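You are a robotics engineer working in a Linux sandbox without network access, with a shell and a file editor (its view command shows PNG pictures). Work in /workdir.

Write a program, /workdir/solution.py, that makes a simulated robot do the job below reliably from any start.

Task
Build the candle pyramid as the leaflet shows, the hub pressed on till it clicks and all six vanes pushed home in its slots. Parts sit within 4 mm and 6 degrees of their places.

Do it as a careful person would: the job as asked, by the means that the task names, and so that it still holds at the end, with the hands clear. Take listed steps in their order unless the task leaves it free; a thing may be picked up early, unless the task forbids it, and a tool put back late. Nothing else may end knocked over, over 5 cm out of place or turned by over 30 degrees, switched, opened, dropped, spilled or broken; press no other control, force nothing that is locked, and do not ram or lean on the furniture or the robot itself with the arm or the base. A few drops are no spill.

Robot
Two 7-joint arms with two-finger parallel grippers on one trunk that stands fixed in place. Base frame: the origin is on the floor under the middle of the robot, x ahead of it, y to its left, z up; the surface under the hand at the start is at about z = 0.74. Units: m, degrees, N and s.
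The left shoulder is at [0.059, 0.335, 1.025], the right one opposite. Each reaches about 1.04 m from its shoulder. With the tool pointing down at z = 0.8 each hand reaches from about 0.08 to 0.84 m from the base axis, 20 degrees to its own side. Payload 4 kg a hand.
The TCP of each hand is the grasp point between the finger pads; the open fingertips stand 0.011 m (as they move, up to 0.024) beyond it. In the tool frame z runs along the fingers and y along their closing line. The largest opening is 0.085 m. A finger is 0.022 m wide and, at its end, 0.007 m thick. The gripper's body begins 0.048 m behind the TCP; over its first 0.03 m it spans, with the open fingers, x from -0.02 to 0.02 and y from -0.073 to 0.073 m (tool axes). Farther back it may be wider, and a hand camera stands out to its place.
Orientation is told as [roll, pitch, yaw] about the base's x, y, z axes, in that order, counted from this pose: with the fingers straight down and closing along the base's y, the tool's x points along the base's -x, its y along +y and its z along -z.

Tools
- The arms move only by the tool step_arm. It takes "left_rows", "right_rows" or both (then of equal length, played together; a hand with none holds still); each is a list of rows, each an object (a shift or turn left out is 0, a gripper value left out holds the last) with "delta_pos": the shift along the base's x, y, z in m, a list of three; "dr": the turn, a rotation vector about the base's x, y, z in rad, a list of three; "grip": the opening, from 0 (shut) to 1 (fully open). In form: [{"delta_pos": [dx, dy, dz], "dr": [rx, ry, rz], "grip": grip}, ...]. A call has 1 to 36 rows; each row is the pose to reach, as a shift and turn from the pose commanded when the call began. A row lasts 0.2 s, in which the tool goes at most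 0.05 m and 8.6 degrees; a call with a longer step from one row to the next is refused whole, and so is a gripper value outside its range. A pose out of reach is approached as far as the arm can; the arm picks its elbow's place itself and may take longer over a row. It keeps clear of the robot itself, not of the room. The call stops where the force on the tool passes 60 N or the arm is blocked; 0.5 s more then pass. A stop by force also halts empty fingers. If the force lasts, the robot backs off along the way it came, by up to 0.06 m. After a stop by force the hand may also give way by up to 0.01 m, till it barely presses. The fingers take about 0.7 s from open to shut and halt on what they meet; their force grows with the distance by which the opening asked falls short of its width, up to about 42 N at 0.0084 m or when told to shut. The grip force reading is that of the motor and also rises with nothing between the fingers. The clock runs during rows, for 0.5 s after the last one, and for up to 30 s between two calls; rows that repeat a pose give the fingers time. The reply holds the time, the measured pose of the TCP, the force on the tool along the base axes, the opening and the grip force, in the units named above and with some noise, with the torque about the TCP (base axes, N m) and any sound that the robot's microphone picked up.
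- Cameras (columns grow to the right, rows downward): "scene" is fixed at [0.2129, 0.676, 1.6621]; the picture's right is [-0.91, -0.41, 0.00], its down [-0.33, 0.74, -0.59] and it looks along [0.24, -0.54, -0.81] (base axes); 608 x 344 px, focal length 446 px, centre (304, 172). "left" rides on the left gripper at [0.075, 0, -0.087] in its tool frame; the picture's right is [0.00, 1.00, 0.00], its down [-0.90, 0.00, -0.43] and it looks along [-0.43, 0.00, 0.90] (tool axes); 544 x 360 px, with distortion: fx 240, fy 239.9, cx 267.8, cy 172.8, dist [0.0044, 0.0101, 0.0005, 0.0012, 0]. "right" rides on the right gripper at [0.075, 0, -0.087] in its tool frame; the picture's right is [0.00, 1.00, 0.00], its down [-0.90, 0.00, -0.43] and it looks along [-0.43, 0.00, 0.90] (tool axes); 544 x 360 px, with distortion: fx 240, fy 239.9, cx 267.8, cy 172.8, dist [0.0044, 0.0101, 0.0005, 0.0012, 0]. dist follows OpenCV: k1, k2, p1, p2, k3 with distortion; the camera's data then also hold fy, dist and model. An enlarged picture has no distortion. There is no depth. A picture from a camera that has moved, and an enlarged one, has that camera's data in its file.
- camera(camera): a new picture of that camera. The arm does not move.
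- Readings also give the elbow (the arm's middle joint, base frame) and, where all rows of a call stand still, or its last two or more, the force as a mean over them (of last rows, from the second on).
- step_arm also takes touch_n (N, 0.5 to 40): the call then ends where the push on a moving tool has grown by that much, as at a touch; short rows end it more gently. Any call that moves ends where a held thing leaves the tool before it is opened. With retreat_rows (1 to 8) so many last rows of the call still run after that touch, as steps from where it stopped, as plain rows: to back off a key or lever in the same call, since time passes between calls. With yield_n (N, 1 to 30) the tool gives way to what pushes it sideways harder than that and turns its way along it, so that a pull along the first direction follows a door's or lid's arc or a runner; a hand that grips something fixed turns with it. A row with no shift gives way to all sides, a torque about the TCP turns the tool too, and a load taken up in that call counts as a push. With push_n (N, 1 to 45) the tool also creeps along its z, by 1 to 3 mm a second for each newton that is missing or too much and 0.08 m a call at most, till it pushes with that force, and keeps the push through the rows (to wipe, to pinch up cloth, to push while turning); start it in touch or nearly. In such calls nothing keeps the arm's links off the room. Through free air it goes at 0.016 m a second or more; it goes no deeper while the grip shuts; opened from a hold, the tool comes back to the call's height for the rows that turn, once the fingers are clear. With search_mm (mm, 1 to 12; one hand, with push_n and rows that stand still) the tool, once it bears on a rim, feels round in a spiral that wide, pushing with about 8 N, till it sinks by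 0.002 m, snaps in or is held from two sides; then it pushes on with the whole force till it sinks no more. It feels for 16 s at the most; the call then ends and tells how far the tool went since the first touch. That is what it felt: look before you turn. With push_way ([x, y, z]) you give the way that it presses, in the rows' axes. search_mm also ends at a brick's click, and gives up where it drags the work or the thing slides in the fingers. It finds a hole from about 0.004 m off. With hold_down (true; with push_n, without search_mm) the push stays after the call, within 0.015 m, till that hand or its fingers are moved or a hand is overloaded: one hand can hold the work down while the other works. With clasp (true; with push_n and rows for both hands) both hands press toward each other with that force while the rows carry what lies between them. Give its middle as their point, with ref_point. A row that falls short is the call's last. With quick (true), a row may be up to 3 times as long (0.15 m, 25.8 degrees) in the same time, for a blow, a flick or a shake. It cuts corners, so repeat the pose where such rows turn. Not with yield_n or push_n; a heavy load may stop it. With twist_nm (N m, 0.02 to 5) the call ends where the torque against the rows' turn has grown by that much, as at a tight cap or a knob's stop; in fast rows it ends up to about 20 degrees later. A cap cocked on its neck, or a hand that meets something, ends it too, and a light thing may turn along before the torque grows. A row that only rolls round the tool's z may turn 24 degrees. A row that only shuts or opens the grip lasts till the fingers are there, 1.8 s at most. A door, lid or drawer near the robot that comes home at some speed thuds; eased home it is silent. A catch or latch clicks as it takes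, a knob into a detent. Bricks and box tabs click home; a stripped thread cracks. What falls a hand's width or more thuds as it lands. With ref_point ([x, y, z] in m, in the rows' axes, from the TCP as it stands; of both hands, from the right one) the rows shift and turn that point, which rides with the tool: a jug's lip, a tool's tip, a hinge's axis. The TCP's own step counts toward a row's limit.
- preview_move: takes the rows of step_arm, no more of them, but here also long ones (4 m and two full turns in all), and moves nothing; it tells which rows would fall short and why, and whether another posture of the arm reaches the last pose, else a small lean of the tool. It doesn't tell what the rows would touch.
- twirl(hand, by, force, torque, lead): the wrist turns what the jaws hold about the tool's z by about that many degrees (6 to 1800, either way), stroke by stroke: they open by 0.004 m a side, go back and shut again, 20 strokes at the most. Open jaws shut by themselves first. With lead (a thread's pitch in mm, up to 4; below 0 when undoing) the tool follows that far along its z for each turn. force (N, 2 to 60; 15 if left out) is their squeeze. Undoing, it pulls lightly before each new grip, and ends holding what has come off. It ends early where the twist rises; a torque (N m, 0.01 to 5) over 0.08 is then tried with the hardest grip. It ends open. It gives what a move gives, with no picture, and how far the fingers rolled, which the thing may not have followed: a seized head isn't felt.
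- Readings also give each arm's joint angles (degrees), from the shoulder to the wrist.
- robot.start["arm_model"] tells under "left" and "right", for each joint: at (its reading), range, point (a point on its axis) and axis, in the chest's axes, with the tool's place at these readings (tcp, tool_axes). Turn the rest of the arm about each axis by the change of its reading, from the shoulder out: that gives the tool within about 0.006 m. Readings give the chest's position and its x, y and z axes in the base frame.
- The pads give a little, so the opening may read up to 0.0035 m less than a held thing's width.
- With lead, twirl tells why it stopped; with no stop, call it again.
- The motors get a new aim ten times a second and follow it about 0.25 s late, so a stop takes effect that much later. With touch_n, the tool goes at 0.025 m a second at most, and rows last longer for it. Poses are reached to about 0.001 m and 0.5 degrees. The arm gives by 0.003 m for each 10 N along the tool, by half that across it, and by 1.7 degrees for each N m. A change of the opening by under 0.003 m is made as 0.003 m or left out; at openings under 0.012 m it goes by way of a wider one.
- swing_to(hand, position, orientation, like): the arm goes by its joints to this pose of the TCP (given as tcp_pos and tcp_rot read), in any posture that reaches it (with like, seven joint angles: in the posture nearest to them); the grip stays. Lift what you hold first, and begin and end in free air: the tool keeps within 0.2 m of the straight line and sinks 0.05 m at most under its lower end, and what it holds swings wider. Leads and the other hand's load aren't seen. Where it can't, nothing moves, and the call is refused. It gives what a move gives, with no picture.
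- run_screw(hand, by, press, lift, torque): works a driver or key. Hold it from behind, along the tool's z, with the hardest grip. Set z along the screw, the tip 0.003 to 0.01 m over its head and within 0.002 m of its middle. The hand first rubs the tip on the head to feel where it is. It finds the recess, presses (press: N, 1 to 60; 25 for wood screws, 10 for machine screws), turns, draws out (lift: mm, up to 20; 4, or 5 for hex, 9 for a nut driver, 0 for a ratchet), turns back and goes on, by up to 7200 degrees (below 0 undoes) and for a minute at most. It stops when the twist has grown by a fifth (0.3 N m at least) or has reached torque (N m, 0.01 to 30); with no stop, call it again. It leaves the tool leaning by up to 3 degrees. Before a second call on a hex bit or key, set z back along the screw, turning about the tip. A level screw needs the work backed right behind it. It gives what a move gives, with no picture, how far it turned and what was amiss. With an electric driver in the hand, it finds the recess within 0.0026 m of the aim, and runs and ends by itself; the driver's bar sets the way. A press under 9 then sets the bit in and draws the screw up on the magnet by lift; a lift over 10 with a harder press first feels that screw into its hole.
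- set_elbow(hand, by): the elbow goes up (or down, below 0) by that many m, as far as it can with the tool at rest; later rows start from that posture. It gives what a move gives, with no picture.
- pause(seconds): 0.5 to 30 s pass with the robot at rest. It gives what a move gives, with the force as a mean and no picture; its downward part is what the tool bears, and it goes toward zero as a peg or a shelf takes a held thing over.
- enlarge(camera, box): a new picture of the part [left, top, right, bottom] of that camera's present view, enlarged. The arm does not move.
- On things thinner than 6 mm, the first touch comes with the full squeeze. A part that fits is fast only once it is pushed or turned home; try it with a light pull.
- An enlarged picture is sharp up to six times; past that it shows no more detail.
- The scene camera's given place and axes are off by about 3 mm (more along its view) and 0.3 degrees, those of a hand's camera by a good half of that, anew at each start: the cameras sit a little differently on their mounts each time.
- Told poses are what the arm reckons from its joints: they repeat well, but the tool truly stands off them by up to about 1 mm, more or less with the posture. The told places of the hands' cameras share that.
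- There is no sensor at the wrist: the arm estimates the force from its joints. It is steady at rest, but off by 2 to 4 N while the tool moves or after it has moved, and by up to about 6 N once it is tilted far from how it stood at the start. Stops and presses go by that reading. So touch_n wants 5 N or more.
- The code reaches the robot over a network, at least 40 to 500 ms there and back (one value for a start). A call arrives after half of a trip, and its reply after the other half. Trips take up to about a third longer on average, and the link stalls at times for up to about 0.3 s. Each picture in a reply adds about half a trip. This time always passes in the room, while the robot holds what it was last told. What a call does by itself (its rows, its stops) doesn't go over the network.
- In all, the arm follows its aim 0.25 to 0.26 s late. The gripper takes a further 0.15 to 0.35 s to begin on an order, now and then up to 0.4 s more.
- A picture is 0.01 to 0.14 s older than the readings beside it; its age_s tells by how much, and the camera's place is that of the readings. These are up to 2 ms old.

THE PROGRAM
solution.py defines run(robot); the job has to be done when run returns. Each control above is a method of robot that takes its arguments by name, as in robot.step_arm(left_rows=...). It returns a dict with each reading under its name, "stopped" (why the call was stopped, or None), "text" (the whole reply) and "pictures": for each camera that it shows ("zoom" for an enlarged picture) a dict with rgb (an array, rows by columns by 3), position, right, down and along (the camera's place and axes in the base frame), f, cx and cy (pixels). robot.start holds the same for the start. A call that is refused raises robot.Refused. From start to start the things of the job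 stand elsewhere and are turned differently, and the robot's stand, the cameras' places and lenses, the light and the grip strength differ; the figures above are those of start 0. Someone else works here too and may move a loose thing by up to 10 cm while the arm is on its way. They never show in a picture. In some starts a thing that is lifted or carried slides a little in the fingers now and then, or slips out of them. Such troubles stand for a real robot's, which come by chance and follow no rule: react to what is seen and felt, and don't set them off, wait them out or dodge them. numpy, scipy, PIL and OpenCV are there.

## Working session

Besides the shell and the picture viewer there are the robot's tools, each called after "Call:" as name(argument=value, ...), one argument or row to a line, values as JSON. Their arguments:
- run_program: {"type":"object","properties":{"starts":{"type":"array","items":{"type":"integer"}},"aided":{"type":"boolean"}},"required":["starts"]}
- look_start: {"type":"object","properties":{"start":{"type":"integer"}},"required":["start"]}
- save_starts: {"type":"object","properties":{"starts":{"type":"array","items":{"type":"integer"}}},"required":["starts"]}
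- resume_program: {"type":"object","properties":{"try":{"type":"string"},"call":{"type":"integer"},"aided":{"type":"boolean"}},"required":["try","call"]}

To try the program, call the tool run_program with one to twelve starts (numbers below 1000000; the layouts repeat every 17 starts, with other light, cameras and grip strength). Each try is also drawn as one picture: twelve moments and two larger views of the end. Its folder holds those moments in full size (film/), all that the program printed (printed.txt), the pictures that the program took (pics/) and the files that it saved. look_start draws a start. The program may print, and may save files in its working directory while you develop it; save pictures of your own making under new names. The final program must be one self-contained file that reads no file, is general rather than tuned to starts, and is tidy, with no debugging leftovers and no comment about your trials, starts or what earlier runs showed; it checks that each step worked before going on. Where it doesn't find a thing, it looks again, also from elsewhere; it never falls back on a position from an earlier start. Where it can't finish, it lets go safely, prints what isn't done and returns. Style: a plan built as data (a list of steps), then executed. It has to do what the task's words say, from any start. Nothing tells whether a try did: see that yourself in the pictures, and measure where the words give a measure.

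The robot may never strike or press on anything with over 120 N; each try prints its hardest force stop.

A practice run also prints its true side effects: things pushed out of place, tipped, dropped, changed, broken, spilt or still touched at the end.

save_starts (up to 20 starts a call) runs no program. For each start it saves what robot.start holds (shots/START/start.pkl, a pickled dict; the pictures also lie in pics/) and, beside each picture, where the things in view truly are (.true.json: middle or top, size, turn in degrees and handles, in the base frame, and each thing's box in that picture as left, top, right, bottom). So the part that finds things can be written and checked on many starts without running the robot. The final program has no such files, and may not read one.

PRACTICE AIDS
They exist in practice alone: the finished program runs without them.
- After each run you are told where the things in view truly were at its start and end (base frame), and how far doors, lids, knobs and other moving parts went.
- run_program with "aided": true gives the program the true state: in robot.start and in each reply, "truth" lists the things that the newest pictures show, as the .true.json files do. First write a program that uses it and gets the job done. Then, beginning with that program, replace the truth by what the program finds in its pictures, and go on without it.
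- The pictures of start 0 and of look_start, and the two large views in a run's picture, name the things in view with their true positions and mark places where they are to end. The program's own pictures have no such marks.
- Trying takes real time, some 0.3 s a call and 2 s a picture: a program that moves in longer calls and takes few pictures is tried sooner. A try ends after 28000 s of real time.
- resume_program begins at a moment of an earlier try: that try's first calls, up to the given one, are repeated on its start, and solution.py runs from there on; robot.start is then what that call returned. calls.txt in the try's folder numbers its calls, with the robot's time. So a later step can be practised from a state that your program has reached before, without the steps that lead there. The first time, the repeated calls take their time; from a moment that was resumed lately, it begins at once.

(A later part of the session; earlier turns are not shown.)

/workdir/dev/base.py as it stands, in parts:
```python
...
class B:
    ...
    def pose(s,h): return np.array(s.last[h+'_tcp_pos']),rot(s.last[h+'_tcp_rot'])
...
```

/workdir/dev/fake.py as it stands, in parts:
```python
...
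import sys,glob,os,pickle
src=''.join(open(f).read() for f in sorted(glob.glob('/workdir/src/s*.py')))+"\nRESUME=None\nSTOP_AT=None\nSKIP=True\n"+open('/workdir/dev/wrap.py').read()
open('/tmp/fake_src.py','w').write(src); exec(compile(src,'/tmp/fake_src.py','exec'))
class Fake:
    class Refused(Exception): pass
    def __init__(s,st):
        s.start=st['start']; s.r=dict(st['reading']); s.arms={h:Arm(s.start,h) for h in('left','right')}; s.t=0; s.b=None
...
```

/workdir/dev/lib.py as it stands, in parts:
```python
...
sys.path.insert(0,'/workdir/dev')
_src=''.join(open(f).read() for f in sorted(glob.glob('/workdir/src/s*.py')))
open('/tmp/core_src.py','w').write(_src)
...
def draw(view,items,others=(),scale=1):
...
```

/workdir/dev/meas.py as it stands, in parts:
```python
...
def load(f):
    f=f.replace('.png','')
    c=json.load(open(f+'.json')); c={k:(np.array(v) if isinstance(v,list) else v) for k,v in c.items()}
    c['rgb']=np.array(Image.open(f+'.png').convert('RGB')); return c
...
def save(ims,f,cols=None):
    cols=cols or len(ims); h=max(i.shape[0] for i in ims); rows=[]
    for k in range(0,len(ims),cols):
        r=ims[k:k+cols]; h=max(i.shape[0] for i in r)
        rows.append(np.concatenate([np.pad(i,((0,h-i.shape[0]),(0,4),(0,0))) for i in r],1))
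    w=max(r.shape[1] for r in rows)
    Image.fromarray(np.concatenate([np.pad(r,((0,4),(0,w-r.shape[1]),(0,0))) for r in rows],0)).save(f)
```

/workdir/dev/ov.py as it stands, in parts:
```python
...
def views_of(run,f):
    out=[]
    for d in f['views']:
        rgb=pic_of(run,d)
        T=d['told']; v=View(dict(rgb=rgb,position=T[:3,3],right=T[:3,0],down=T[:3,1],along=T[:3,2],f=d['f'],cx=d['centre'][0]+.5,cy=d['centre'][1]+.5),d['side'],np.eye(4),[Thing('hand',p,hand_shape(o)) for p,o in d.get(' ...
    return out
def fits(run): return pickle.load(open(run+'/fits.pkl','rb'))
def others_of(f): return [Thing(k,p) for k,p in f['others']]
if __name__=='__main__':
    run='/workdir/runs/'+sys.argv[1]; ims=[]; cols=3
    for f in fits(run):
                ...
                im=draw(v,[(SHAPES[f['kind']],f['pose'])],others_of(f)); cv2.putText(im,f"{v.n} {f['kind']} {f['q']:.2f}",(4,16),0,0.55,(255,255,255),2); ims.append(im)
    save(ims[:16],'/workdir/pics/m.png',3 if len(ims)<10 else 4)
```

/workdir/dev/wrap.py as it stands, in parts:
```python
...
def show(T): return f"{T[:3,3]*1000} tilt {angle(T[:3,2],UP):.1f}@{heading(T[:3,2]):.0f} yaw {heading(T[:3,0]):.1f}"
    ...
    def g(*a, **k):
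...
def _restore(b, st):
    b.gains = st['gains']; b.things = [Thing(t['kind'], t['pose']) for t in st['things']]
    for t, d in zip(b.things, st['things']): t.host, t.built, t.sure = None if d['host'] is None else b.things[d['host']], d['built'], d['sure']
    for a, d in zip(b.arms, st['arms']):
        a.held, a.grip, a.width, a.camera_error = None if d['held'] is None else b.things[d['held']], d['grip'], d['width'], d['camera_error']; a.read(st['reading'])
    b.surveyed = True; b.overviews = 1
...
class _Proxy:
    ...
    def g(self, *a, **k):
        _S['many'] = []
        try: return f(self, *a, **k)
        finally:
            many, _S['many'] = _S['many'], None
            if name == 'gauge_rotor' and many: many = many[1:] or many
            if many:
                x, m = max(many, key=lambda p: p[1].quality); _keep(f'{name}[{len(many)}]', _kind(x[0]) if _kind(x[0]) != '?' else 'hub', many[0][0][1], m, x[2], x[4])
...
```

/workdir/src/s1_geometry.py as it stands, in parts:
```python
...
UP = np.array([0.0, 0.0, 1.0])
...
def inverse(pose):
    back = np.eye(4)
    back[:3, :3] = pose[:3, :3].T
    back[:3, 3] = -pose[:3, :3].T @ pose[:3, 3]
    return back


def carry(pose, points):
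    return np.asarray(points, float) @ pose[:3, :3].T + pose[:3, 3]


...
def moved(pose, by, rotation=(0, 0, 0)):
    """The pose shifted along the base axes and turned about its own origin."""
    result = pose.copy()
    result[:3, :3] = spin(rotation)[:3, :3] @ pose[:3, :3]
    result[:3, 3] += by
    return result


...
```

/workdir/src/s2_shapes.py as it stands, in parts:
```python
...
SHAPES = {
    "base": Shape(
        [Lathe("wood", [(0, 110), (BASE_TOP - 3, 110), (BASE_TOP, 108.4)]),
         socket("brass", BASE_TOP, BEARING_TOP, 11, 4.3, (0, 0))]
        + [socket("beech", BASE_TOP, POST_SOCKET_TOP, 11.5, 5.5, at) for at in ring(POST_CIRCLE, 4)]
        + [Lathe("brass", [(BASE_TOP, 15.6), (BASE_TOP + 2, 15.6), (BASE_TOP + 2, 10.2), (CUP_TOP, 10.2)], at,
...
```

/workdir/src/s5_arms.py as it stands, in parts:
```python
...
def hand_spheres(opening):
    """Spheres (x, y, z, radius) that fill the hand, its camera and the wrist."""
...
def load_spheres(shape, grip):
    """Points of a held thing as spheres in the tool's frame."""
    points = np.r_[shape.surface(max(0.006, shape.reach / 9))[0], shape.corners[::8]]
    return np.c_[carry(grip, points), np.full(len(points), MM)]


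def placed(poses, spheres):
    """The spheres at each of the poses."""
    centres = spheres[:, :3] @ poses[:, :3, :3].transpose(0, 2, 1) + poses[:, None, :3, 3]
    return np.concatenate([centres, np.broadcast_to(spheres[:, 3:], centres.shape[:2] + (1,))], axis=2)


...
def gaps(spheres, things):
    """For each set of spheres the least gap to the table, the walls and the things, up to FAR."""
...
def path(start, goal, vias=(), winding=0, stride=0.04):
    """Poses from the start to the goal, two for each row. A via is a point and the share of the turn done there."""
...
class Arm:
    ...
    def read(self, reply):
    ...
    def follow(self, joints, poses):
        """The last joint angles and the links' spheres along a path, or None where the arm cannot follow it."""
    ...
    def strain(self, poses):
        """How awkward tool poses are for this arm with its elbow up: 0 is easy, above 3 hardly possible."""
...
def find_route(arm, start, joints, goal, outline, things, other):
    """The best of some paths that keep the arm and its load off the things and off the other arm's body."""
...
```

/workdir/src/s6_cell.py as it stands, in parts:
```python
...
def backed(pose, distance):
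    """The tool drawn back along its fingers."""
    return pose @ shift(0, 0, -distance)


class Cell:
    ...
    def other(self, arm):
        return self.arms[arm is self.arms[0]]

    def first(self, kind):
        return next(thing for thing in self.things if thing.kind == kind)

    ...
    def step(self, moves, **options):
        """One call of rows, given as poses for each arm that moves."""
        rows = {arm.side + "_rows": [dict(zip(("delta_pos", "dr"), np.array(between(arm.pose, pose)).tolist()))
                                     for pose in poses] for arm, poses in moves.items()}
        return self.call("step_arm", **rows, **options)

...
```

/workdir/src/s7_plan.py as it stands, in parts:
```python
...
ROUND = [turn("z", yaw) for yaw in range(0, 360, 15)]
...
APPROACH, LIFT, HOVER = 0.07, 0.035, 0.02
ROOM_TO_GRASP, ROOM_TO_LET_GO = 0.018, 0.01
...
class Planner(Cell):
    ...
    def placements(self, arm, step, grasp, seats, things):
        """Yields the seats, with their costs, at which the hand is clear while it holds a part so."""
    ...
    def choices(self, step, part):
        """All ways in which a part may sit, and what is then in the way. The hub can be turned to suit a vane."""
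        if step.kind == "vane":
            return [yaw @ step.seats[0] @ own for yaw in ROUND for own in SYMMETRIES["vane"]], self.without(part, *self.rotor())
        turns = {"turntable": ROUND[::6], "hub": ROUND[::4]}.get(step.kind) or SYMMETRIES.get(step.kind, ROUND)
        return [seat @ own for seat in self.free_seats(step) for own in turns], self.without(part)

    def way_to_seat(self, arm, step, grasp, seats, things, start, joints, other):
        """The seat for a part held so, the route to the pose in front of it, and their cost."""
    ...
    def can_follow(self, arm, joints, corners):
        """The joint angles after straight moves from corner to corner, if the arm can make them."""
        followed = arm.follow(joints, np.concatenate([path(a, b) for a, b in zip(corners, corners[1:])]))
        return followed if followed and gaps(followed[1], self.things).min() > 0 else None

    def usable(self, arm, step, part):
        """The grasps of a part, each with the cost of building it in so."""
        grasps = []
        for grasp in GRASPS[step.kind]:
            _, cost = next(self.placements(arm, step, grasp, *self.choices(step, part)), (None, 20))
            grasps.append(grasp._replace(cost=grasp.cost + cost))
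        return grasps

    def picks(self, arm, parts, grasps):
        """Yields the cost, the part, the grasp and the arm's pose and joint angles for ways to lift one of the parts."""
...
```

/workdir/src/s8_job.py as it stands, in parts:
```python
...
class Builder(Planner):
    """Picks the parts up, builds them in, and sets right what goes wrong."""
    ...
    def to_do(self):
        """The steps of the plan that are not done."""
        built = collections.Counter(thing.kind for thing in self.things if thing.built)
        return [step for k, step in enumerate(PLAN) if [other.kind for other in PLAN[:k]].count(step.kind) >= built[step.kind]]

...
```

```bash
cd /workdir && for s in 2 12 16; do echo "== $s"; grep -v '\] \. ' runs/020_start$s/log.txt | grep -i 'tree\|TROUBLE' | cut -c1-200 | head -14; python3 - <<E
import json,glob
f=sorted(glob.glob('shots/$s/pics/*scene.true.json')+glob.glob('shots/$s/*scene.true.json'))
d=json.load(open(f[0]))
d=d if isinstance(d,list) else d.get('things',d)
for t in d:
    if any(k in str(t.get('name')) for k in ('tree','skep','turnt')): print({k:v for k,v in t.items() if k!='box'})
E
done
```

```text
== 2
[20 35s c5] search tree 2 1.32 [261.67 197.1  760.74] tilt 77.3@56 yaw -15.4
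[64 122s c9] ===== STEP tree
[72 136s c10] search tree 2 0.67 [265.72 229.96 746.5 ] tilt 31.9@5 yaw -130.7
[72 136s c12] identify tree q 0.29 n 192 views [70, 72] moved [3.47 0.8  1.48] [-2.28 -1.37  1.51] -> [269.91 229.22 747.67] tilt 30.9@11 yaw -130.4
[72 136s c12] TROUBLE the tree is not where it seemed to be | in inspect < fetch < carry_out < work < run < run < <module> < 
[75 145s c12] ===== STEP tree
[93 173s c12] search tree 1 0.42 [260.3  181.84 744.27] tilt 66.0@67 yaw -32.8
[101 188s c13] search tree 4 0.74 [265.93 243.97 748.22] tilt 37.3@-19 yaw -105.6
[101 188s c15] identify tree q 0.29 n 188 views [99, 101] moved [ 1.79 -3.56  1.02] [ -82.66   14.16 -117.61] -> [269.52 234.69 747.28] tilt 31.2@-2 yaw 110.5
[101 188s c15] TROUBLE the tree is not where it seemed to be | in inspect < fetch < carry_out < work < run < run < <module> < 
[102 194s c15] ===== STEP tree
[118 220s c15] search tree 15 0.69 [ 354.19 -676.34  768.79] tilt 91.2@-8 yaw -105.0
[128 242s c16] search tree 0
[128 242s c18] identify tree q 0.16 n 209 views [125, 128] moved [-0.4   6.6   6.48] [ -0.12 -90.49  16.38] -> [ 385.53 -675.79  742.11] tilt 2.5@73 yaw -0.0
{'name': 'pyramid turntable', 'centre': [0.712, 0.463, 0.838], 'size': [0.1, 0.1, 0.208], 'yaw': 104.0, 'tilt': 21, 'foot_top_z': [0.716, 0.959]}
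{'name': 'skep figure', 'centre': [0.362, 0.06, 0.762], 'size': [0.03, 0.03, 0.044], 'yaw': 31.0, 'tilt': 0, 'foot_top_z': [0.74, 0.784]}
{'name': 'apple tree figure', 'centre': [0.294, 0.235, 0.773], 'size': [0.032, 0.032, 0.065], 'yaw': 35.0, 'tilt': 0, 'foot_top_z': [0.74, 0.805]}
== 12
[20 35s c5] search tree 2 1.19 [ 362.07 -667.96  781.94] tilt 102.2@-162 yaw 122.2
[59 112s c8] ===== STEP tree
[70 141s c9] search tree 0
[70 141s c11] identify tree q 0.12 n 228 views [67, 70] moved [-5.39  4.39 13.76] [ 18.8  104.66 -43.22] -> [ 325.56 -674.23  756.36] tilt 2.1@39 yaw -0.0
[70 141s c11] TROUBLE the tree is not where it seemed to be | in inspect < fetch < carry_out < work < run < run < <module> < 
[73 153s c11] ===== STEP tree
[91 182s c12] search tree 16 0.65 [ 364.25 -693.91  754.11] tilt 56.5@157 yaw 46.2
[101 204s c13] search tree 5 0.44 [ 360.02 -666.98  762.59] tilt 88.2@14 yaw 102.9
[101 204s c14] identify tree q 0.21 n 155 views [98, 101] moved [  4.06  -2.07 -16.71] [-70.39  40.39 -96.87] -> [ 395.31 -629.78  739.57] tilt 77.0@-89 yaw -95.8
[101 204s c14] TROUBLE the tree is not where it seemed to be | in inspect < fetch < carry_out < work < run < run < <module> < 
[104 216s c14] ===== STEP tree
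[120 243s c14] search tree 16 0.72 [ 792.8  -626.92  755.7 ] tilt 70.8@-88 yaw 41.6
[131 265s c15] search tree 0
[131 265s c17] identify tree q 0.16 n 245 views [129, 131] moved [-10.1   11.63  19.51] [-61.75  39.93 -61.23] -> [ 784.68 -645.66  753.4 ] tilt 1.3@-158 yaw -0.1
{'name': 'pyramid turntable', 'centre': [0.612, 0.336, 0.859], 'size': [0.1, 0.1, 0.208], 'yaw': 18.0, 'tilt': 0, 'foot_top_z': [0.755, 0.963]}
{'name': 'skep figure', 'centre': [0.322, 0.498, 0.762], 'size': [0.03, 0.03, 0.044], 'yaw': -177.0, 'tilt': 0, 'foot_top_z': [0.74, 0.784]}
{'name': 'apple tree figure', 'centre': [0.437, 0.471, 0.773], 'size': [0.032, 0.032, 0.065], 'yaw': -127.0, 'tilt': 0, 'foot_top_z': [0.74, 0.805]}
== 16
[20 38s c4] search tree 1 1.10 [ 365.43 -674.76  773.46] tilt 92.1@-176 yaw -85.9
[59 118s c8] ===== STEP tree
[70 145s c9] search tree 1 0.39 [ 357.73 -661.56  761.05] tilt 88.3@13 yaw 118.8
[70 145s c10] identify tree q 0.22 n 167 views [67, 70] moved [  3.    -3.98 -13.78] [ 103.63 -136.17   15.34] -> [ 407.9  -630.16  742.66] tilt 80.1@-119 yaw -120.0
[70 145s c10] TROUBLE the tree is not where it seemed to be | in inspect < fetch < carry_out < work < run < run < <module> < 
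[73 157s c10] ===== STEP tree
[91 187s c11] search tree 16 0.37 [490.52 535.01 753.15] tilt 17.9@-52 yaw -22.5
[100 207s c12] search tree 12 0.69 [506.44 519.38 742.66] tilt 14.7@133 yaw -74.0
[100 207s c14] identify tree q 0.74 n 154 views [97, 100] moved [-1.77  1.88 -2.46] [ 2.02 15.67 72.62] -> [499.15 526.88 739.13] tilt 0.7@112 yaw -0.1
[100 207s c17] GRASP left tree [499.15 526.88 739.13] tilt 0.7@112 yaw -0.1 lean 30 vs axis 30
[104 220s c17] fit tree q 0.67 n 232 views [104] moved [-0.98  0.41 -0.09] [ 0.71  0.64 -0.  ] -> [497.8  527.7  739.04] tilt 0.4@-12 yaw -0.1
[110 233s c17] find_in_hand[1] tree q 0.71 n 138 views [110] moved [ 1.98  1.9  -0.14] [ 0.43 -1.87 -1.27] -> [562.63  98.04 810.92] tilt 1.8@-167 yaw 93.1
[112 237s c17] touch tree [0.08 0.39 0.36]
[117 241s c17] fit tree q 0.67 n 413 views [114, 117] moved [-0.15  0.04  0.43] [-0.53  0.12  0.  ] -> [559.59  95.25 782.37] tilt 0.5@73 yaw 94.4
{'name': 'pyramid turntable', 'centre': [0.559, 0.443, 0.861], 'size': [0.1, 0.1, 0.208], 'yaw': -84.0, 'tilt': 0, 'foot_top_z': [0.757, 0.965]}
{'name': 'skep figure', 'centre': [0.646, 0.406, 0.762], 'size': [0.03, 0.03, 0.044], 'yaw': 60.0, 'tilt': 0, 'foot_top_z': [0.74, 0.784]}
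{'name': 'apple tree figure', 'centre': [0.498, 0.526, 0.773], 'size': [0.032, 0.032, 0.065], 'yaw': 54.0, 'tilt': 0, 'foot_top_z': [0.74, 0.805]}
```

```bash
cd /workdir/dev && python3 - <<'E'
from ov import *
ims=[]
for run,calls in (('020_start2',(72,101)),('020_start12',(70,101)),('020_start16',(70,100))):
    run='/workdir/runs/'+run
    for f in fits(run):
        if f['call'] in calls and f['kind']=='tree':
            for v in views_of(run,f):
                im=draw(v,[(SHAPES[f['kind']],f['pose'])],others_of(f)); cv2.putText(im,f"{run[-2:]} {v.n} {f['q']:.2f}",(4,16),0,0.55,(255,255,255),2); ims.append(im)
save(ims,'/workdir/pics/m.png',4)
E
```

```text
(no output)
```

View /workdir/pics/m.png

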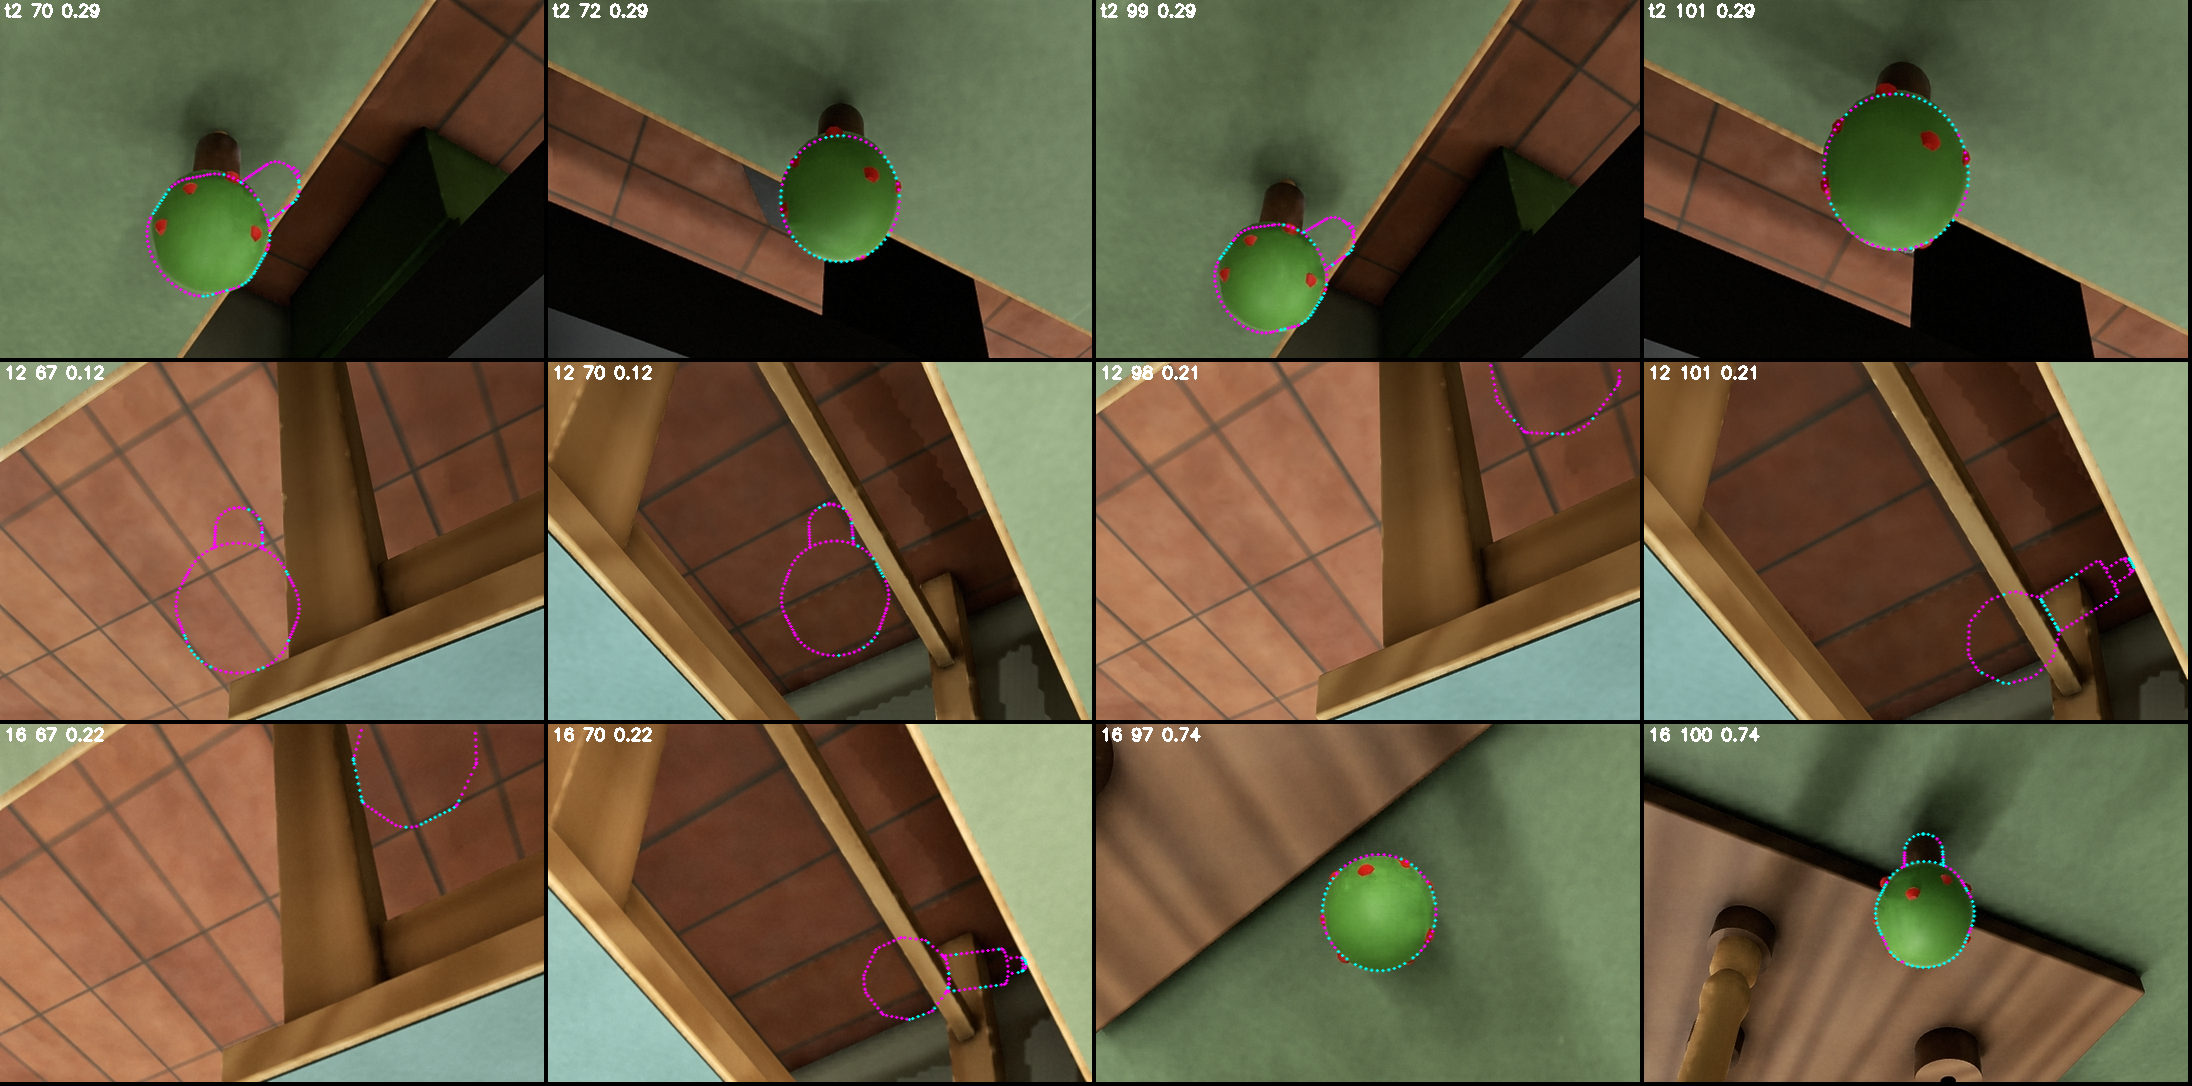

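```bash
cd /workdir/dev && cat > st.py <<'E'
"""helpers: load a saved state into a Builder without a robot; top view drawing"""
import sys,glob,os,pickle
_src=''.join(open(f).read() for f in sorted(glob.glob('/workdir/src/s*.py')))+"\nRESUME=None\nSTOP_AT=None\nSKIP=True\n"+open('/workdir/dev/wrap.py').read()
open('/tmp/st_src.py','w').write(_src); exec(compile(_src,'/tmp/st_src.py','exec'))
from meas import save
VERB=[0]
def note(*a):
    if VERB[0]: print(*a)
class _R:
    class Refused(Exception): pass
def state(run,n=None,pat=None):
    d='/workdir/runs/'+run
    if pat:
        import re
        l=[l for l in open(d+'/log.txt') if pat in l][0]; n=min(k for k in (int(f.split('_')[-1][:-4]) for f in glob.glob(d+'/state_*.pkl')) if k>=int(re.match(r'\[(\d+)',l)[1]))
    st=pickle.load(open(f'{d}/state_{n}.pkl','rb')); r=_R(); r.start=st['start']; b=Builder(r); _restore(b,st); return b
PAL=dict(wood=(120,80,50),brass=(200,170,60),beech=(220,180,120),fir=(30,110,70),steel=(200,200,210),leaf=(70,170,40),bark=(80,40,20),straw=(230,200,90),wax=(250,210,60),red=(200,40,40),maple=(240,210,170),veneer=(250,240,210),paper=(250,250,250))
def top(b,spheres=None,box=(0.15,0.95,-0.72,0.72),res=0.002,label=''):
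    im=np.full((int((box[1]-box[0])/res),int((box[3]-box[2])/res),3),(125,145,105),np.uint8)
    px=lambda p:np.c_[(box[3]-p[:,1])/res,(box[1]-p[:,0])/res]
    S=[(carry(t.pose,s.corners),s.colour) for t in b.things for s in t.shape.solids]
    for c,col in sorted(S,key=lambda x:x[0][:,2].max()): cv2.fillConvexPoly(im,cv2.convexHull(np.rint(px(c)).astype(np.int32)),PAL.get(col,(0,0,0)))
    if spheres is not None:
        for s in spheres: cv2.circle(im,tuple(np.rint(px(s[None])[0]).astype(int)),int(s[3]/res),(0,0,255),1)
    cv2.putText(im,label,(4,16),0,0.55,(0,0,0),2); return im
E
python3 - <<'E'
from st import *
ims=[]
for s,pat in ((11,'no grasp'),(12,'no grasp'),(13,'no grasp'),(16,'no grasp'),(14,'no free way'),(2,'no free way')):
    b=state(f'020_start{s}',pat=pat); ims.append(top(b,label=str(s)))
    print(s,[(t.kind,show(t.pose)) for t in b.things if t.kind in('tree','skep','base')],[a.held and a.side for a in b.arms])
save(ims,'/workdir/pics/m.png',2)
E
```

```text
11 [('base', '[537.2  -14.3  740.05] tilt 0.0@-75 yaw 173.2'), ('tree', '[606.01  99.98 745.65] tilt 77.4@169 yaw -136.2'), ('skep', '[316.31 377.32 761.09] tilt 100.3@129 yaw -133.0')] [None, None]
12 [('base', '[522.12  36.69 739.85] tilt 0.0@-40 yaw 172.8'), ('skep', '[326.89 481.85 758.37] tilt 94.1@104 yaw 19.3'), ('tree', '[438.11 471.24 738.68] tilt 0.1@-63 yaw -0.0')] [None, None]
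13 [('base', '[417.42 -50.97 740.83] tilt 0.1@79 yaw -171.7'), ('tree', '[365.66 399.14 740.14] tilt 0.3@90 yaw -0.2'), ('skep', '[470.52 235.29 777.63] tilt 112.5@-146 yaw -80.5')] [None, None]
16 [('base', '[562.05  65.65 739.2 ] tilt 0.0@82 yaw -176.5'), ('skep', '[647.42 407.3  739.92] tilt 0.1@169 yaw -116.2'), ('tree', '[559.79  96.09 782.31] tilt 0.5@83 yaw 94.5')] [None, None]
14 [('base', '[519.16 -29.12 741.3 ] tilt 0.0@4 yaw -86.2'), ('tree', '[534.25 -22.86 820.16] tilt 34.9@124 yaw -90.9'), ('skep', '[495.89 265.43 768.17] tilt 85.5@33 yaw -63.1')] [None, 'right']
2 [('base', '[526.39  68.   740.29] tilt 0.1@57 yaw 92.0'), ('skep', '[360.92  73.71 745.01] tilt 43.8@-81 yaw -0.6'), ('tree', '[518.03  81.33 815.48] tilt 30.0@-145 yaw 81.4')] ['left', None]
```

View /workdir/pics/m.png

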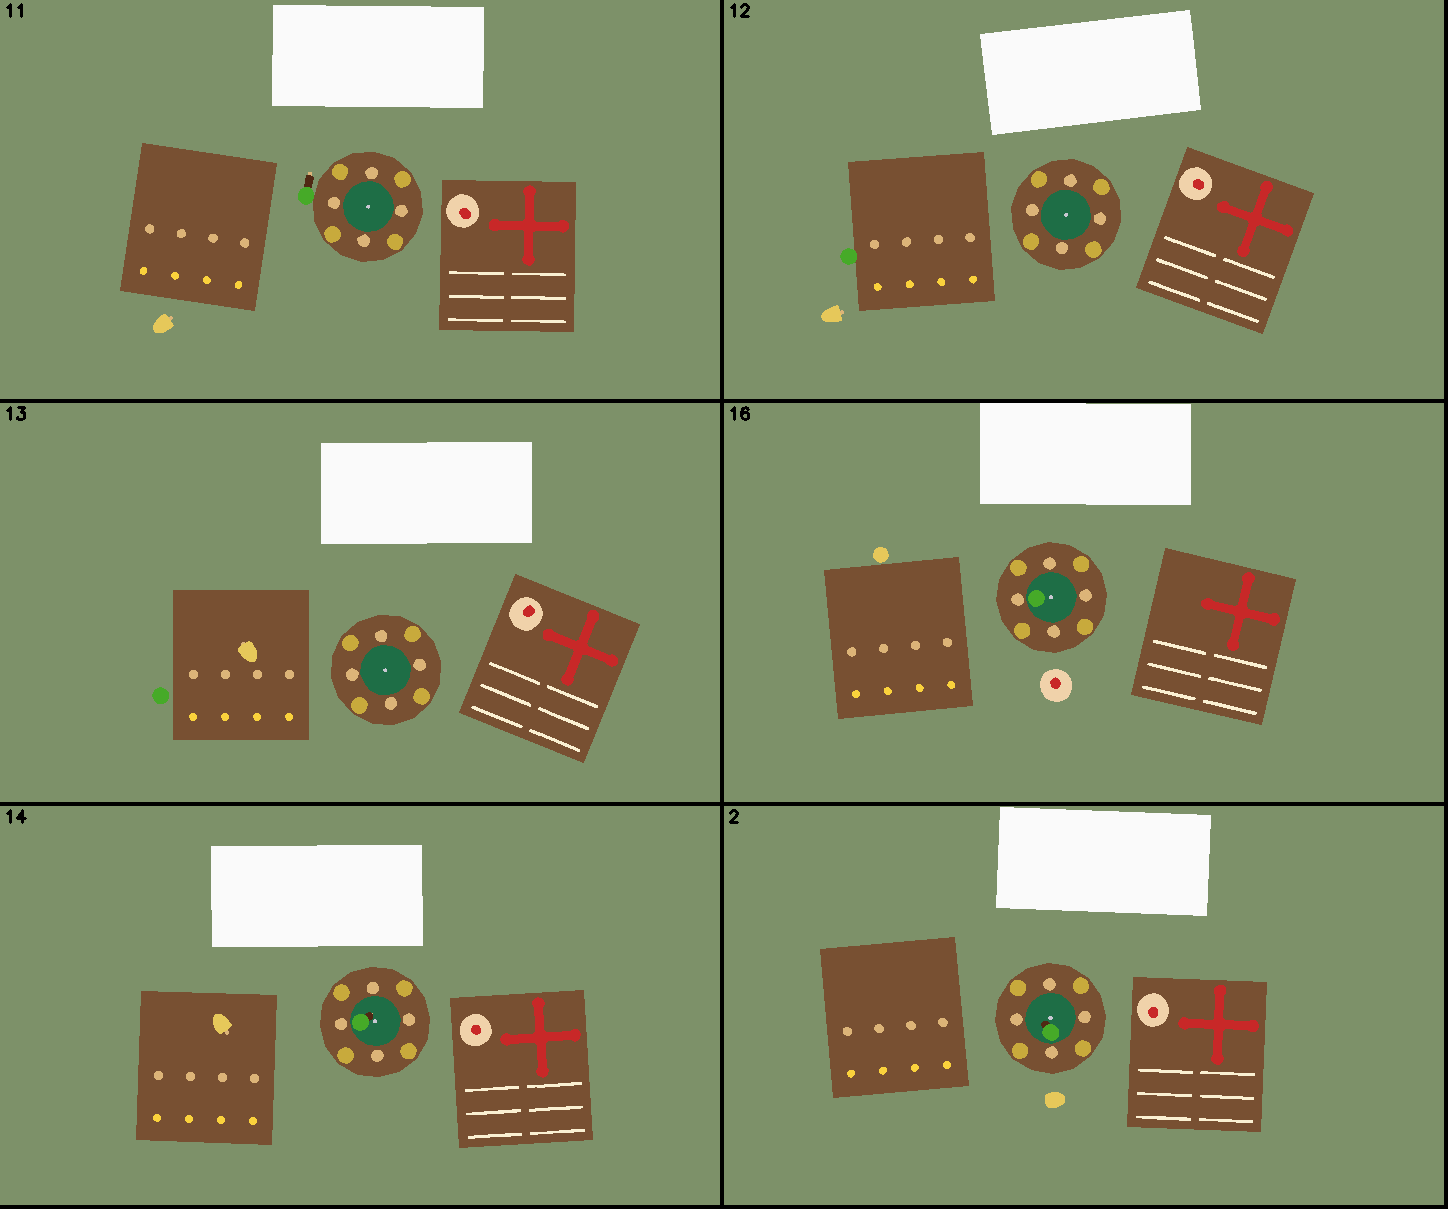

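```bash
cd /workdir/dev && cat > p1.py <<'E'
from st import *
import time
for s,pat in ((11,'no grasp'),(12,'no grasp'),(13,'no grasp'),(16,'no grasp')):
    b=state(f'020_start{s}',pat=pat); step=b.to_do()[0]; part=b.first(step.kind); print('==',s,step.kind)
    for arm in b.arms:
        t0=time.time(); us=b.usable(arm,step,part); print(arm.side,'usable',[round(g.cost,1) for g in us])
        options=[(gi,yi,g._replace(pose=own@g.pose)) for gi,g in enumerate(us) for yi,own in enumerate(ROUND)]
        tools=np.array([part.pose@g.pose for _,_,g in options]); st=arm.strain(tools)
        gap=gaps(placed(tools,hand_spheres(us[0].width+ROOM_TO_GRASP)),b.things)
        ok=[(round(g.cost+st[k],1),gi,yi*15,round(gap[k]*1000,1)) for k,(gi,yi,g) in enumerate(options) if gap[k]>0.0005]
        print(' clear',len(ok),sorted(ok)[:8])
        P=list(b.picks(arm,[part],us)); print(' picks',[round(p[0],1) for p in P],'%.1fs'%(time.time()-t0))
        for cost,part,grasp,lifted,joints in P[:3]:
            pl=list(itertools.islice(b.placements(arm,step,grasp,*b.choices(step,part)),6)); print('   placements',[round(c,1) for _,c in pl], bool(b.way_to_seat(arm,step,grasp,*b.choices(step,part),lifted,joints,b.other(arm).parked)))
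E
python3 p1.py
```

```text
== 11 tree
left usable [np.float64(2.0), np.float64(1.6), np.float64(1.1), np.float64(0.7), 20.3, 20.0, 20.3, 20.7, np.float64(1.2), np.float64(1.6), np.float64(2.2)]
 clear 0 []
 picks [] 0.3s
right usable [np.float64(4.0), np.float64(1.6), np.float64(1.1), np.float64(0.7), 20.3, 20.0, 20.3, 20.7, np.float64(1.2), np.float64(1.6), np.float64(2.3)]
 clear 0 []
 picks [] 0.3s
== 12 tree
left usable [np.float64(3.2), np.float64(1.6), np.float64(1.1), np.float64(0.7), 20.3, 20.0, 20.3, 20.7, np.float64(1.2), np.float64(1.7), np.float64(2.2)]
 clear 74 [(np.float64(0.8), 3, 225, np.float64(9.0)), (np.float64(0.8), 3, 240, np.float64(9.0)), (np.float64(0.8), 3, 255, np.float64(9.0)), (np.float64(0.8), 3, 270, np.float64(9.0)), (np.float64(0.8), 3, 285, np.float64(9.0)), (np.float64(0.8), 3, 300, np.float64(9.0)), (np.float64(1.0), 3, 315, np.float64(9.0)), (np.float64(1.3), 2, 240, np.float64(9.0))]
 picks [np.float64(1.0), np.float64(1.1), np.float64(1.1), np.float64(1.2), np.float64(1.0), np.float64(0.9), np.float64(1.1), np.float64(1.5), np.float64(1.9), np.float64(1.7), np.float64(2.1), np.float64(2.1)] 0.5s
   placements [np.float64(0.1), np.float64(0.1), np.float64(0.1), np.float64(0.6), np.float64(0.8), np.float64(1.0)] False
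   placements [np.float64(0.1), np.float64(0.1), np.float64(0.1), np.float64(0.6), np.float64(0.8), np.float64(1.0)] False
   placements [np.float64(0.1), np.float64(0.1), np.float64(0.1), np.float64(0.6), np.float64(0.8), np.float64(1.0)] False
right usable [np.float64(3.3), np.float64(1.6), np.float64(1.1), np.float64(0.7), 20.3, 20.0, 20.3, 20.7, np.float64(1.2), np.float64(1.6), np.float64(2.2)]
 clear 74 [(np.float64(9.6), 2, 15, np.float64(6.7)), (np.float64(9.6), 8, 195, np.float64(6.7)), (np.float64(14.8), 3, 15, np.float64(4.8)), (np.float64(26.9), 3, 0, np.float64(9.0)), (np.float64(34.7), 7, 195, np.float64(4.8)), (np.float64(46.9), 7, 180, np.float64(9.0)), (np.float64(50.2), 3, 345, np.float64(7.5)), (np.float64(58.8), 4, 0, np.float64(8.5))]
 picks [] 0.4s
== 13 tree
left usable [np.float64(2.9), np.float64(2.6), np.float64(2.2), np.float64(0.7), 20.3, 20.0, 20.3, 20.7, np.float64(1.2), np.float64(2.8), np.float64(3.4)]
 clear 128 [(np.float64(0.8), 3, 210, np.float64(9.0)), (np.float64(0.8), 3, 225, np.float64(9.0)), (np.float64(0.8), 3, 240, np.float64(9.0)), (np.float64(0.8), 3, 255, np.float64(9.0)), (np.float64(0.9), 3, 270, np.float64(9.0)), (np.float64(1.1), 3, 285, np.float64(9.0)), (np.float64(1.8), 3, 300, np.float64(9.0)), (np.float64(2.3), 2, 195, np.float64(4.4))]
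 picks [np.float64(1.0), np.float64(0.9), np.float64(0.9), np.float64(0.9), np.float64(1.0), np.float64(1.2), np.float64(2.0), np.float64(2.4), np.float64(2.4), np.float64(2.4), np.float64(2.5), np.float64(2.5)] 0.8s
   placements [np.float64(0.1), np.float64(1.0), np.float64(1.4), np.float64(1.8), np.float64(2.0), np.float64(2.6)] False
   placements [np.float64(0.1), np.float64(1.0), np.float64(1.4), np.float64(1.8), np.float64(2.0), np.float64(2.6)] False
   placements [np.float64(0.1), np.float64(1.0), np.float64(1.4), np.float64(1.8), np.float64(2.0), np.float64(2.6)] False
right usable [np.float64(2.0), np.float64(1.6), np.float64(1.1), np.float64(0.7), 20.3, 20.0, 20.3, 20.7, np.float64(1.3), np.float64(2.0), np.float64(2.8)]
 clear 128 [(np.float64(2.8), 3, 45, np.float64(4.1)), (np.float64(3.1), 2, 30, np.float64(5.3)), (np.float64(3.3), 3, 30, np.float64(9.0)), (np.float64(3.3), 8, 210, np.float64(5.3)), (np.float64(3.7), 2, 45, np.float64(2.9)), (np.float64(3.9), 8, 225, np.float64(2.9)), (np.float64(4.6), 3, 15, np.float64(9.0)), (np.float64(7.6), 3, 0, np.float64(4.5))]
 picks [np.float64(3.9), np.float64(4.5), np.float64(5.3), np.float64(5.4), np.float64(5.7), np.float64(6.0)] 0.6s
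   placements [np.float64(0.1), np.float64(0.1), np.float64(0.1), np.float64(0.4), np.float64(0.5), np.float64(0.6)] False
   placements [np.float64(0.1), np.float64(0.1), np.float64(0.1), np.float64(0.4), np.float64(0.5), np.float64(0.6)] False
   placements [np.float64(0.1), np.float64(0.1), np.float64(0.2), np.float64(0.4), np.float64(0.9), np.float64(1.2)] False
== 16 skep
left usable [np.float64(2.1), np.float64(1.3), np.float64(2.3), 20.0, 20.3, 20.7, np.float64(2.1), 21.7, np.float64(2.5), np.float64(2.5), np.float64(3.3)]
 clear 42 [(np.float64(2.7), 2, 270, np.float64(1.1)), (np.float64(2.7), 2, 330, np.float64(1.1)), (np.float64(2.8), 2, 285, np.float64(3.2)), (np.float64(2.8), 2, 315, np.float64(4.3)), (np.float64(2.9), 2, 300, np.float64(8.2)), (np.float64(3.1), 2, 105, np.float64(3.4)), (np.float64(4.0), 2, 135, np.float64(4.9)), (np.float64(5.3), 1, 105, np.float64(4.2))]
 picks [np.float64(4.5), np.float64(4.6), np.float64(2.9), np.float64(3.8), np.float64(4.1), np.float64(4.7), np.float64(5.3), np.float64(6.3)] 0.7s
   placements [np.float64(2.0), np.float64(2.5)] False
   placements [np.float64(2.0), np.float64(2.5)] False
   placements [np.float64(2.0), np.float64(2.5)] False
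right usable [np.float64(1.1), np.float64(0.7), np.float64(2.8), 20.0, 20.3, 20.7, np.float64(1.1), 21.7, np.float64(1.6), np.float64(1.6), np.float64(2.2)]
 clear 42 [(np.float64(18.8), 1, 135, np.float64(5.2)), (np.float64(31.0), 1, 120, np.float64(8.3)), (np.float64(38.7), 5, 315, np.float64(5.2)), (np.float64(50.9), 5, 300, np.float64(8.3)), (np.float64(52.1), 2, 135, np.float64(4.9)), (np.float64(55.1), 1, 105, np.float64(4.2)), (np.float64(64.5), 2, 120, np.float64(8.2)), (np.float64(69.6), 4, 315, np.float64(4.9))]
 picks [] 0.1s
```

```bash
cd /workdir/dev && cat > p2.py <<'E'
from st import *
import time
for s,pat in ((12,'no grasp'),(16,'no grasp')):
    b=state(f'020_start{s}',pat=pat); step=b.to_do()[0]; part=b.first(step.kind); print('==',s,step.kind)
    arm=b.arms[0]; us=b.usable(arm,step,part)
    cost,part,grasp,lifted,joints=next(b.picks(arm,[part],us))
    seats,things=b.choices(step,part)
    outline = np.r_[hand_spheres(grasp.width), load_spheres(SHAPES[step.kind], inverse(grasp.pose))]
    for seat,c in itertools.islice(b.placements(arm,step,grasp,seats,things),3):
        tool=b.first(step.host).pose@seat@grasp.pose; hover=moved(tool,UP*(step.depth+HOVER))
        print('ends',gaps(placed(np.array([lifted,hover]),outline),things), show(hover))
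        r=find_route(arm,lifted,joints,hover,outline,things,b.other(arm).parked); print(' route',r and len(r.poses), r and bool(b.can_follow(arm,r.joints,[hover,tool,backed(tool,APPROACH)])))
        for lev in (0.95,1.05,1.2):
            P=path(lifted,hover,[np.r_[lifted[:2,3],lev,0],np.r_[hover[:2,3],lev,1]]); g=gaps(placed(P,outline),things); f=arm.follow(joints,P)
            print('  ',lev,(g*1000).round().astype(int),bool(f))
E
python3 p2.py
```

```text
== 12 tree
ends [0.02 0.01] [527.21  71.49 868.76] tilt 150.0@-113 yaw 67.5
 route None None
   0.95 [29 29 29 28 28 32 32 32 15  1 -3  7  7 -9 -3 13 -3 -7  8  7 -3  1 17 27 38 40 40 40 27 10 10 10 10 10 10 10 10 10] True
   1.05 [29 29 29 28 28 29 36 40 40 40 40 40 40 40 40 40 40 40 40 40 40 40 40 40 40 40 40 40 40 40 40 40 40 40 40 38 38 38 27 20 18 11 10 10 10 10 10 10] True
   1.2 [29 29 29 28 28 29 36 40 40 40 40 40 40 40 40 40 40 40 40 40 40 40 40 40 40 40 40 40 40 40 40 40 40 40 40 40 40 40 40 40 40 40 40 40 40 40 40 40 40 40 40 40 40 40 28 21 19 12 10 10 10 10 10 10] False
ends [0.02 0.01] [525.95  71.83 868.76] tilt 150.0@-98 yaw 82.5
 route None None
   0.95 [29 29 29 28 28 32 32 32 15  1 -3  7  7 -9 -3 13 -3 -7  8  6 -3  3 19 29 40 40 40 40 29 11 11 11 11 11 11 11 11 11] True
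   1.05 [29 29 29 28 28 29 36 40 40 40 40 40 40 40 40 40 40 40 40 40 40 40 40 40 40 40 40 40 40 40 40 40 40 40 40 38 38 38 27 21 18 11 11 11 11 11 11 11] True
   1.2 [29 29 29 28 28 29 36 40 40 40 40 40 40 40 40 40 40 40 40 40 40 40 40 40 40 40 40 40 40 40 40 40 40 40 40 40 40 40 40 40 40 40 40 40 40 40 40 40 40 40 40 40 40 40 28 21 19 11 11 11 11 11 11 11] False
ends [0.02 0.01] [528.34  70.83 868.76] tilt 150.0@-128 yaw 52.5
 route None None
   0.95 [29 29 29 28 28 32 32 32 15  1 -3  7  7 -8 -3 13 -2 -7  8  7 -2 -2 13 25 35 40 40 40 22  9  9  9  9  9  9  9  9  9] True
   1.05 [29 29 29 28 28 29 36 40 40 40 40 40 40 40 40 40 40 40 40 40 40 40 40 40 40 40 40 40 40 40 40 40 40 40 40 37 37 37 27 20 18  9  9  9  9  9  9  9] True
   1.2 [29 29 29 28 28 29 36 40 40 40 40 40 40 40 40 40 40 40 40 40 40 40 40 40 40 40 40 40 40 40 40 40 40 40 40 40 40 40 40 40 40 40 40 40 40 40 40 40 40 40 40 40 40 39 28 21 19  9  9  9  9  9  9  9] False
== 16 skep
ends [0.03 0.  ] [561.69  34.47 846.39] tilt 164.9@34 yaw -145.5
 route None None
   0.95 [40 40 40 40 40 40 40 40 40 40 40 40 40 40 40 40 40 40 40 40 40 40 40 40 40 40 40 40 40 40 40 40 40 40 40 40 40 40 35 26 17 11  4 -3 -3 -3 -6  4  4  4  2  2  2  2  2  2] True
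   1.05 [40 40 40 40 40 40 40 40 40 40 40 40 40 40 40 40 40 40 40 40 40 40 40 40 40 40 40 40 40 40 40 40 40 40 40 40 40 40 40 40 40 40 40 40 40 40 40 40 40 40 40 40 40 40 40 27 15  4  4  4  2  2  2  2  2  2] False
   1.2 [40 40 40 40 40 40 40 40 40 40 40 40 40 40 40 40 40 40 40 40 40 40 40 40 40 40 40 40 40 40 40 40 40 40 40 40 40 40 40 40 40 40 40 40 40 40 40 40 40 40 40 40 40 40 40 40 40 40 40 40 40 40 40 40 40 40
 40 40 40 40 34 18  4  4  3  2  2  2  2  2] False
ends [0.03 0.  ] [567.95  34.97 846.4 ] tilt 165.0@154 yaw -25.5
 route None None
   0.95 [40 40 40 40 40 40 40 40 40 40 40 40 40 40 40 40 40 40 40 40 40 40 40 34 17  1 -2 -3 -3  4  4  4  2  2  2  2  2  2] True
   1.05 [40 40 40 40 40 40 40 40 40 40 40 40 40 40 40 40 40 40 40 40 40 40 40 40 40 40 40 40 40 40 40 40 40 40 40 40 40 28 15  4  4  4  2  2  2  2  2  2] False
   1.2 [40 40 40 40 40 40 40 40 40 40 40 40 40 40 40 40 40 40 40 40 40 40 40 40 40 40 40 40 40 40 40 40 40 40 40 40 40 40 40 40 40 40 40 40 40 40 40 40 40 40 40 40 34 18  4  4  3  2  2  2  2  2] False
```

```bash
cd /workdir/dev && for s in 14 2; do grep -v '\] \. ' ../runs/020_start$s/log.txt | grep -A7 'GRASP.*tree' | sed -E 's/ c[0-9]+\]/]/; s/ +/ /g; s/\[ /[/g' | cut -c1-170 | head -9; done; python3 - <<'E'
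from ov import *
ims=[]
for run in ('020_start14','020_start2'):
    run='/workdir/runs/'+run
    F=[f for f in fits(run) if f['kind']=='tree' and f['tag']!='identify'][:3]
    for f in F:
            for v in views_of(run,f):
                im=draw(v,[(SHAPES[f['kind']],f['pose'])],others_of(f)); cv2.putText(im,f"{run[-2:]} {v.n} {f['tag']} {f['q']:.2f}",(4,16),0,0.55,(255,255,255),2); ims.append(im)
save(ims,'/workdir/pics/m.png',3)
E
```

```text
[73 154s] GRASP right tree [223.36 241.57 750.46] tilt 32.9@-23 yaw -44.6 lean 7 vs axis 30
[76 161s] fit tree q 0.31 n 232 views [76] moved [0.94 0.66 -0.54] [-0.49 -0.57 0.13] -> [224.56 241.95 749.7 ] tilt 32.1@-22 yaw -44.5
[82 174s] find_in_hand[28] tree q 0.43 n 87 views [82] moved [6.18 -9.07 1.21] [-29.14 -19.9 -0.04] -> [534.25 -22.86 820.16] tilt 34.9@124 yaw -90.9
[82 174s] fit turntable q 0.71 n 342 views [82] moved [0.1 -0.7 0.33] [-0.1 -0.09 -0.06] -> [520.65 -29.76 758.85] tilt 0.2@147 yaw 94.0
[82 174s] TROUBLE there is no free way for the tree | in go_to_seat < bring < build_in < carry_out < work < run < run
[82 174s] RECOVER
[85 179s] TROUBLE the right hand finds no way out | in park < recover < _logged_recover < work < run < run < <modul
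[85 179s] RECOVER
[184 353s] GRASP left tree [270.57 231.06 748.08] tilt 30.3@7 yaw 98.5 lean 23 vs axis 30
[188 363s] fit tree q 0.30 n 230 views [188] moved [-0.41 -1.08 -0.79] [0.16 -0.23 -0.04] -> [270.27 230.07 747.22] tilt 30.0@7 yaw 98.5
[194 373s] find_in_hand[28] tree q 0.42 n 87 views [194] moved [8.4 5.82 0.29] [16.96 -24.75 0.29] -> [518.03 81.33 815.48] tilt 30.0@-145 yaw 81.4
[194 373s] fit turntable q 0.62 n 344 views [194] moved [-0.05 0.23 0.3 ] [-0.12 -0.06 0.08] -> [526.5 67.89 757.67] tilt 0.1@139 yaw -177.7
[194 373s] TROUBLE there is no free way for the tree | in go_to_seat < bring < build_in < carry_out < work < run < run
[194 373s] RECOVER
[198 382s] find_in_hand[28] tree q 0.41 n 114 views [198] moved [-3.92 5.86 -5.88] [14.03 8.67 0.25] -> [443.09 486.22 1110.44] tilt 16.7@-54 yaw 166.7
[198 382s] TROUBLE the hands find no place to pass the tree on | in hand_over < work < run < run < <module> < _run_code < _run_m
```

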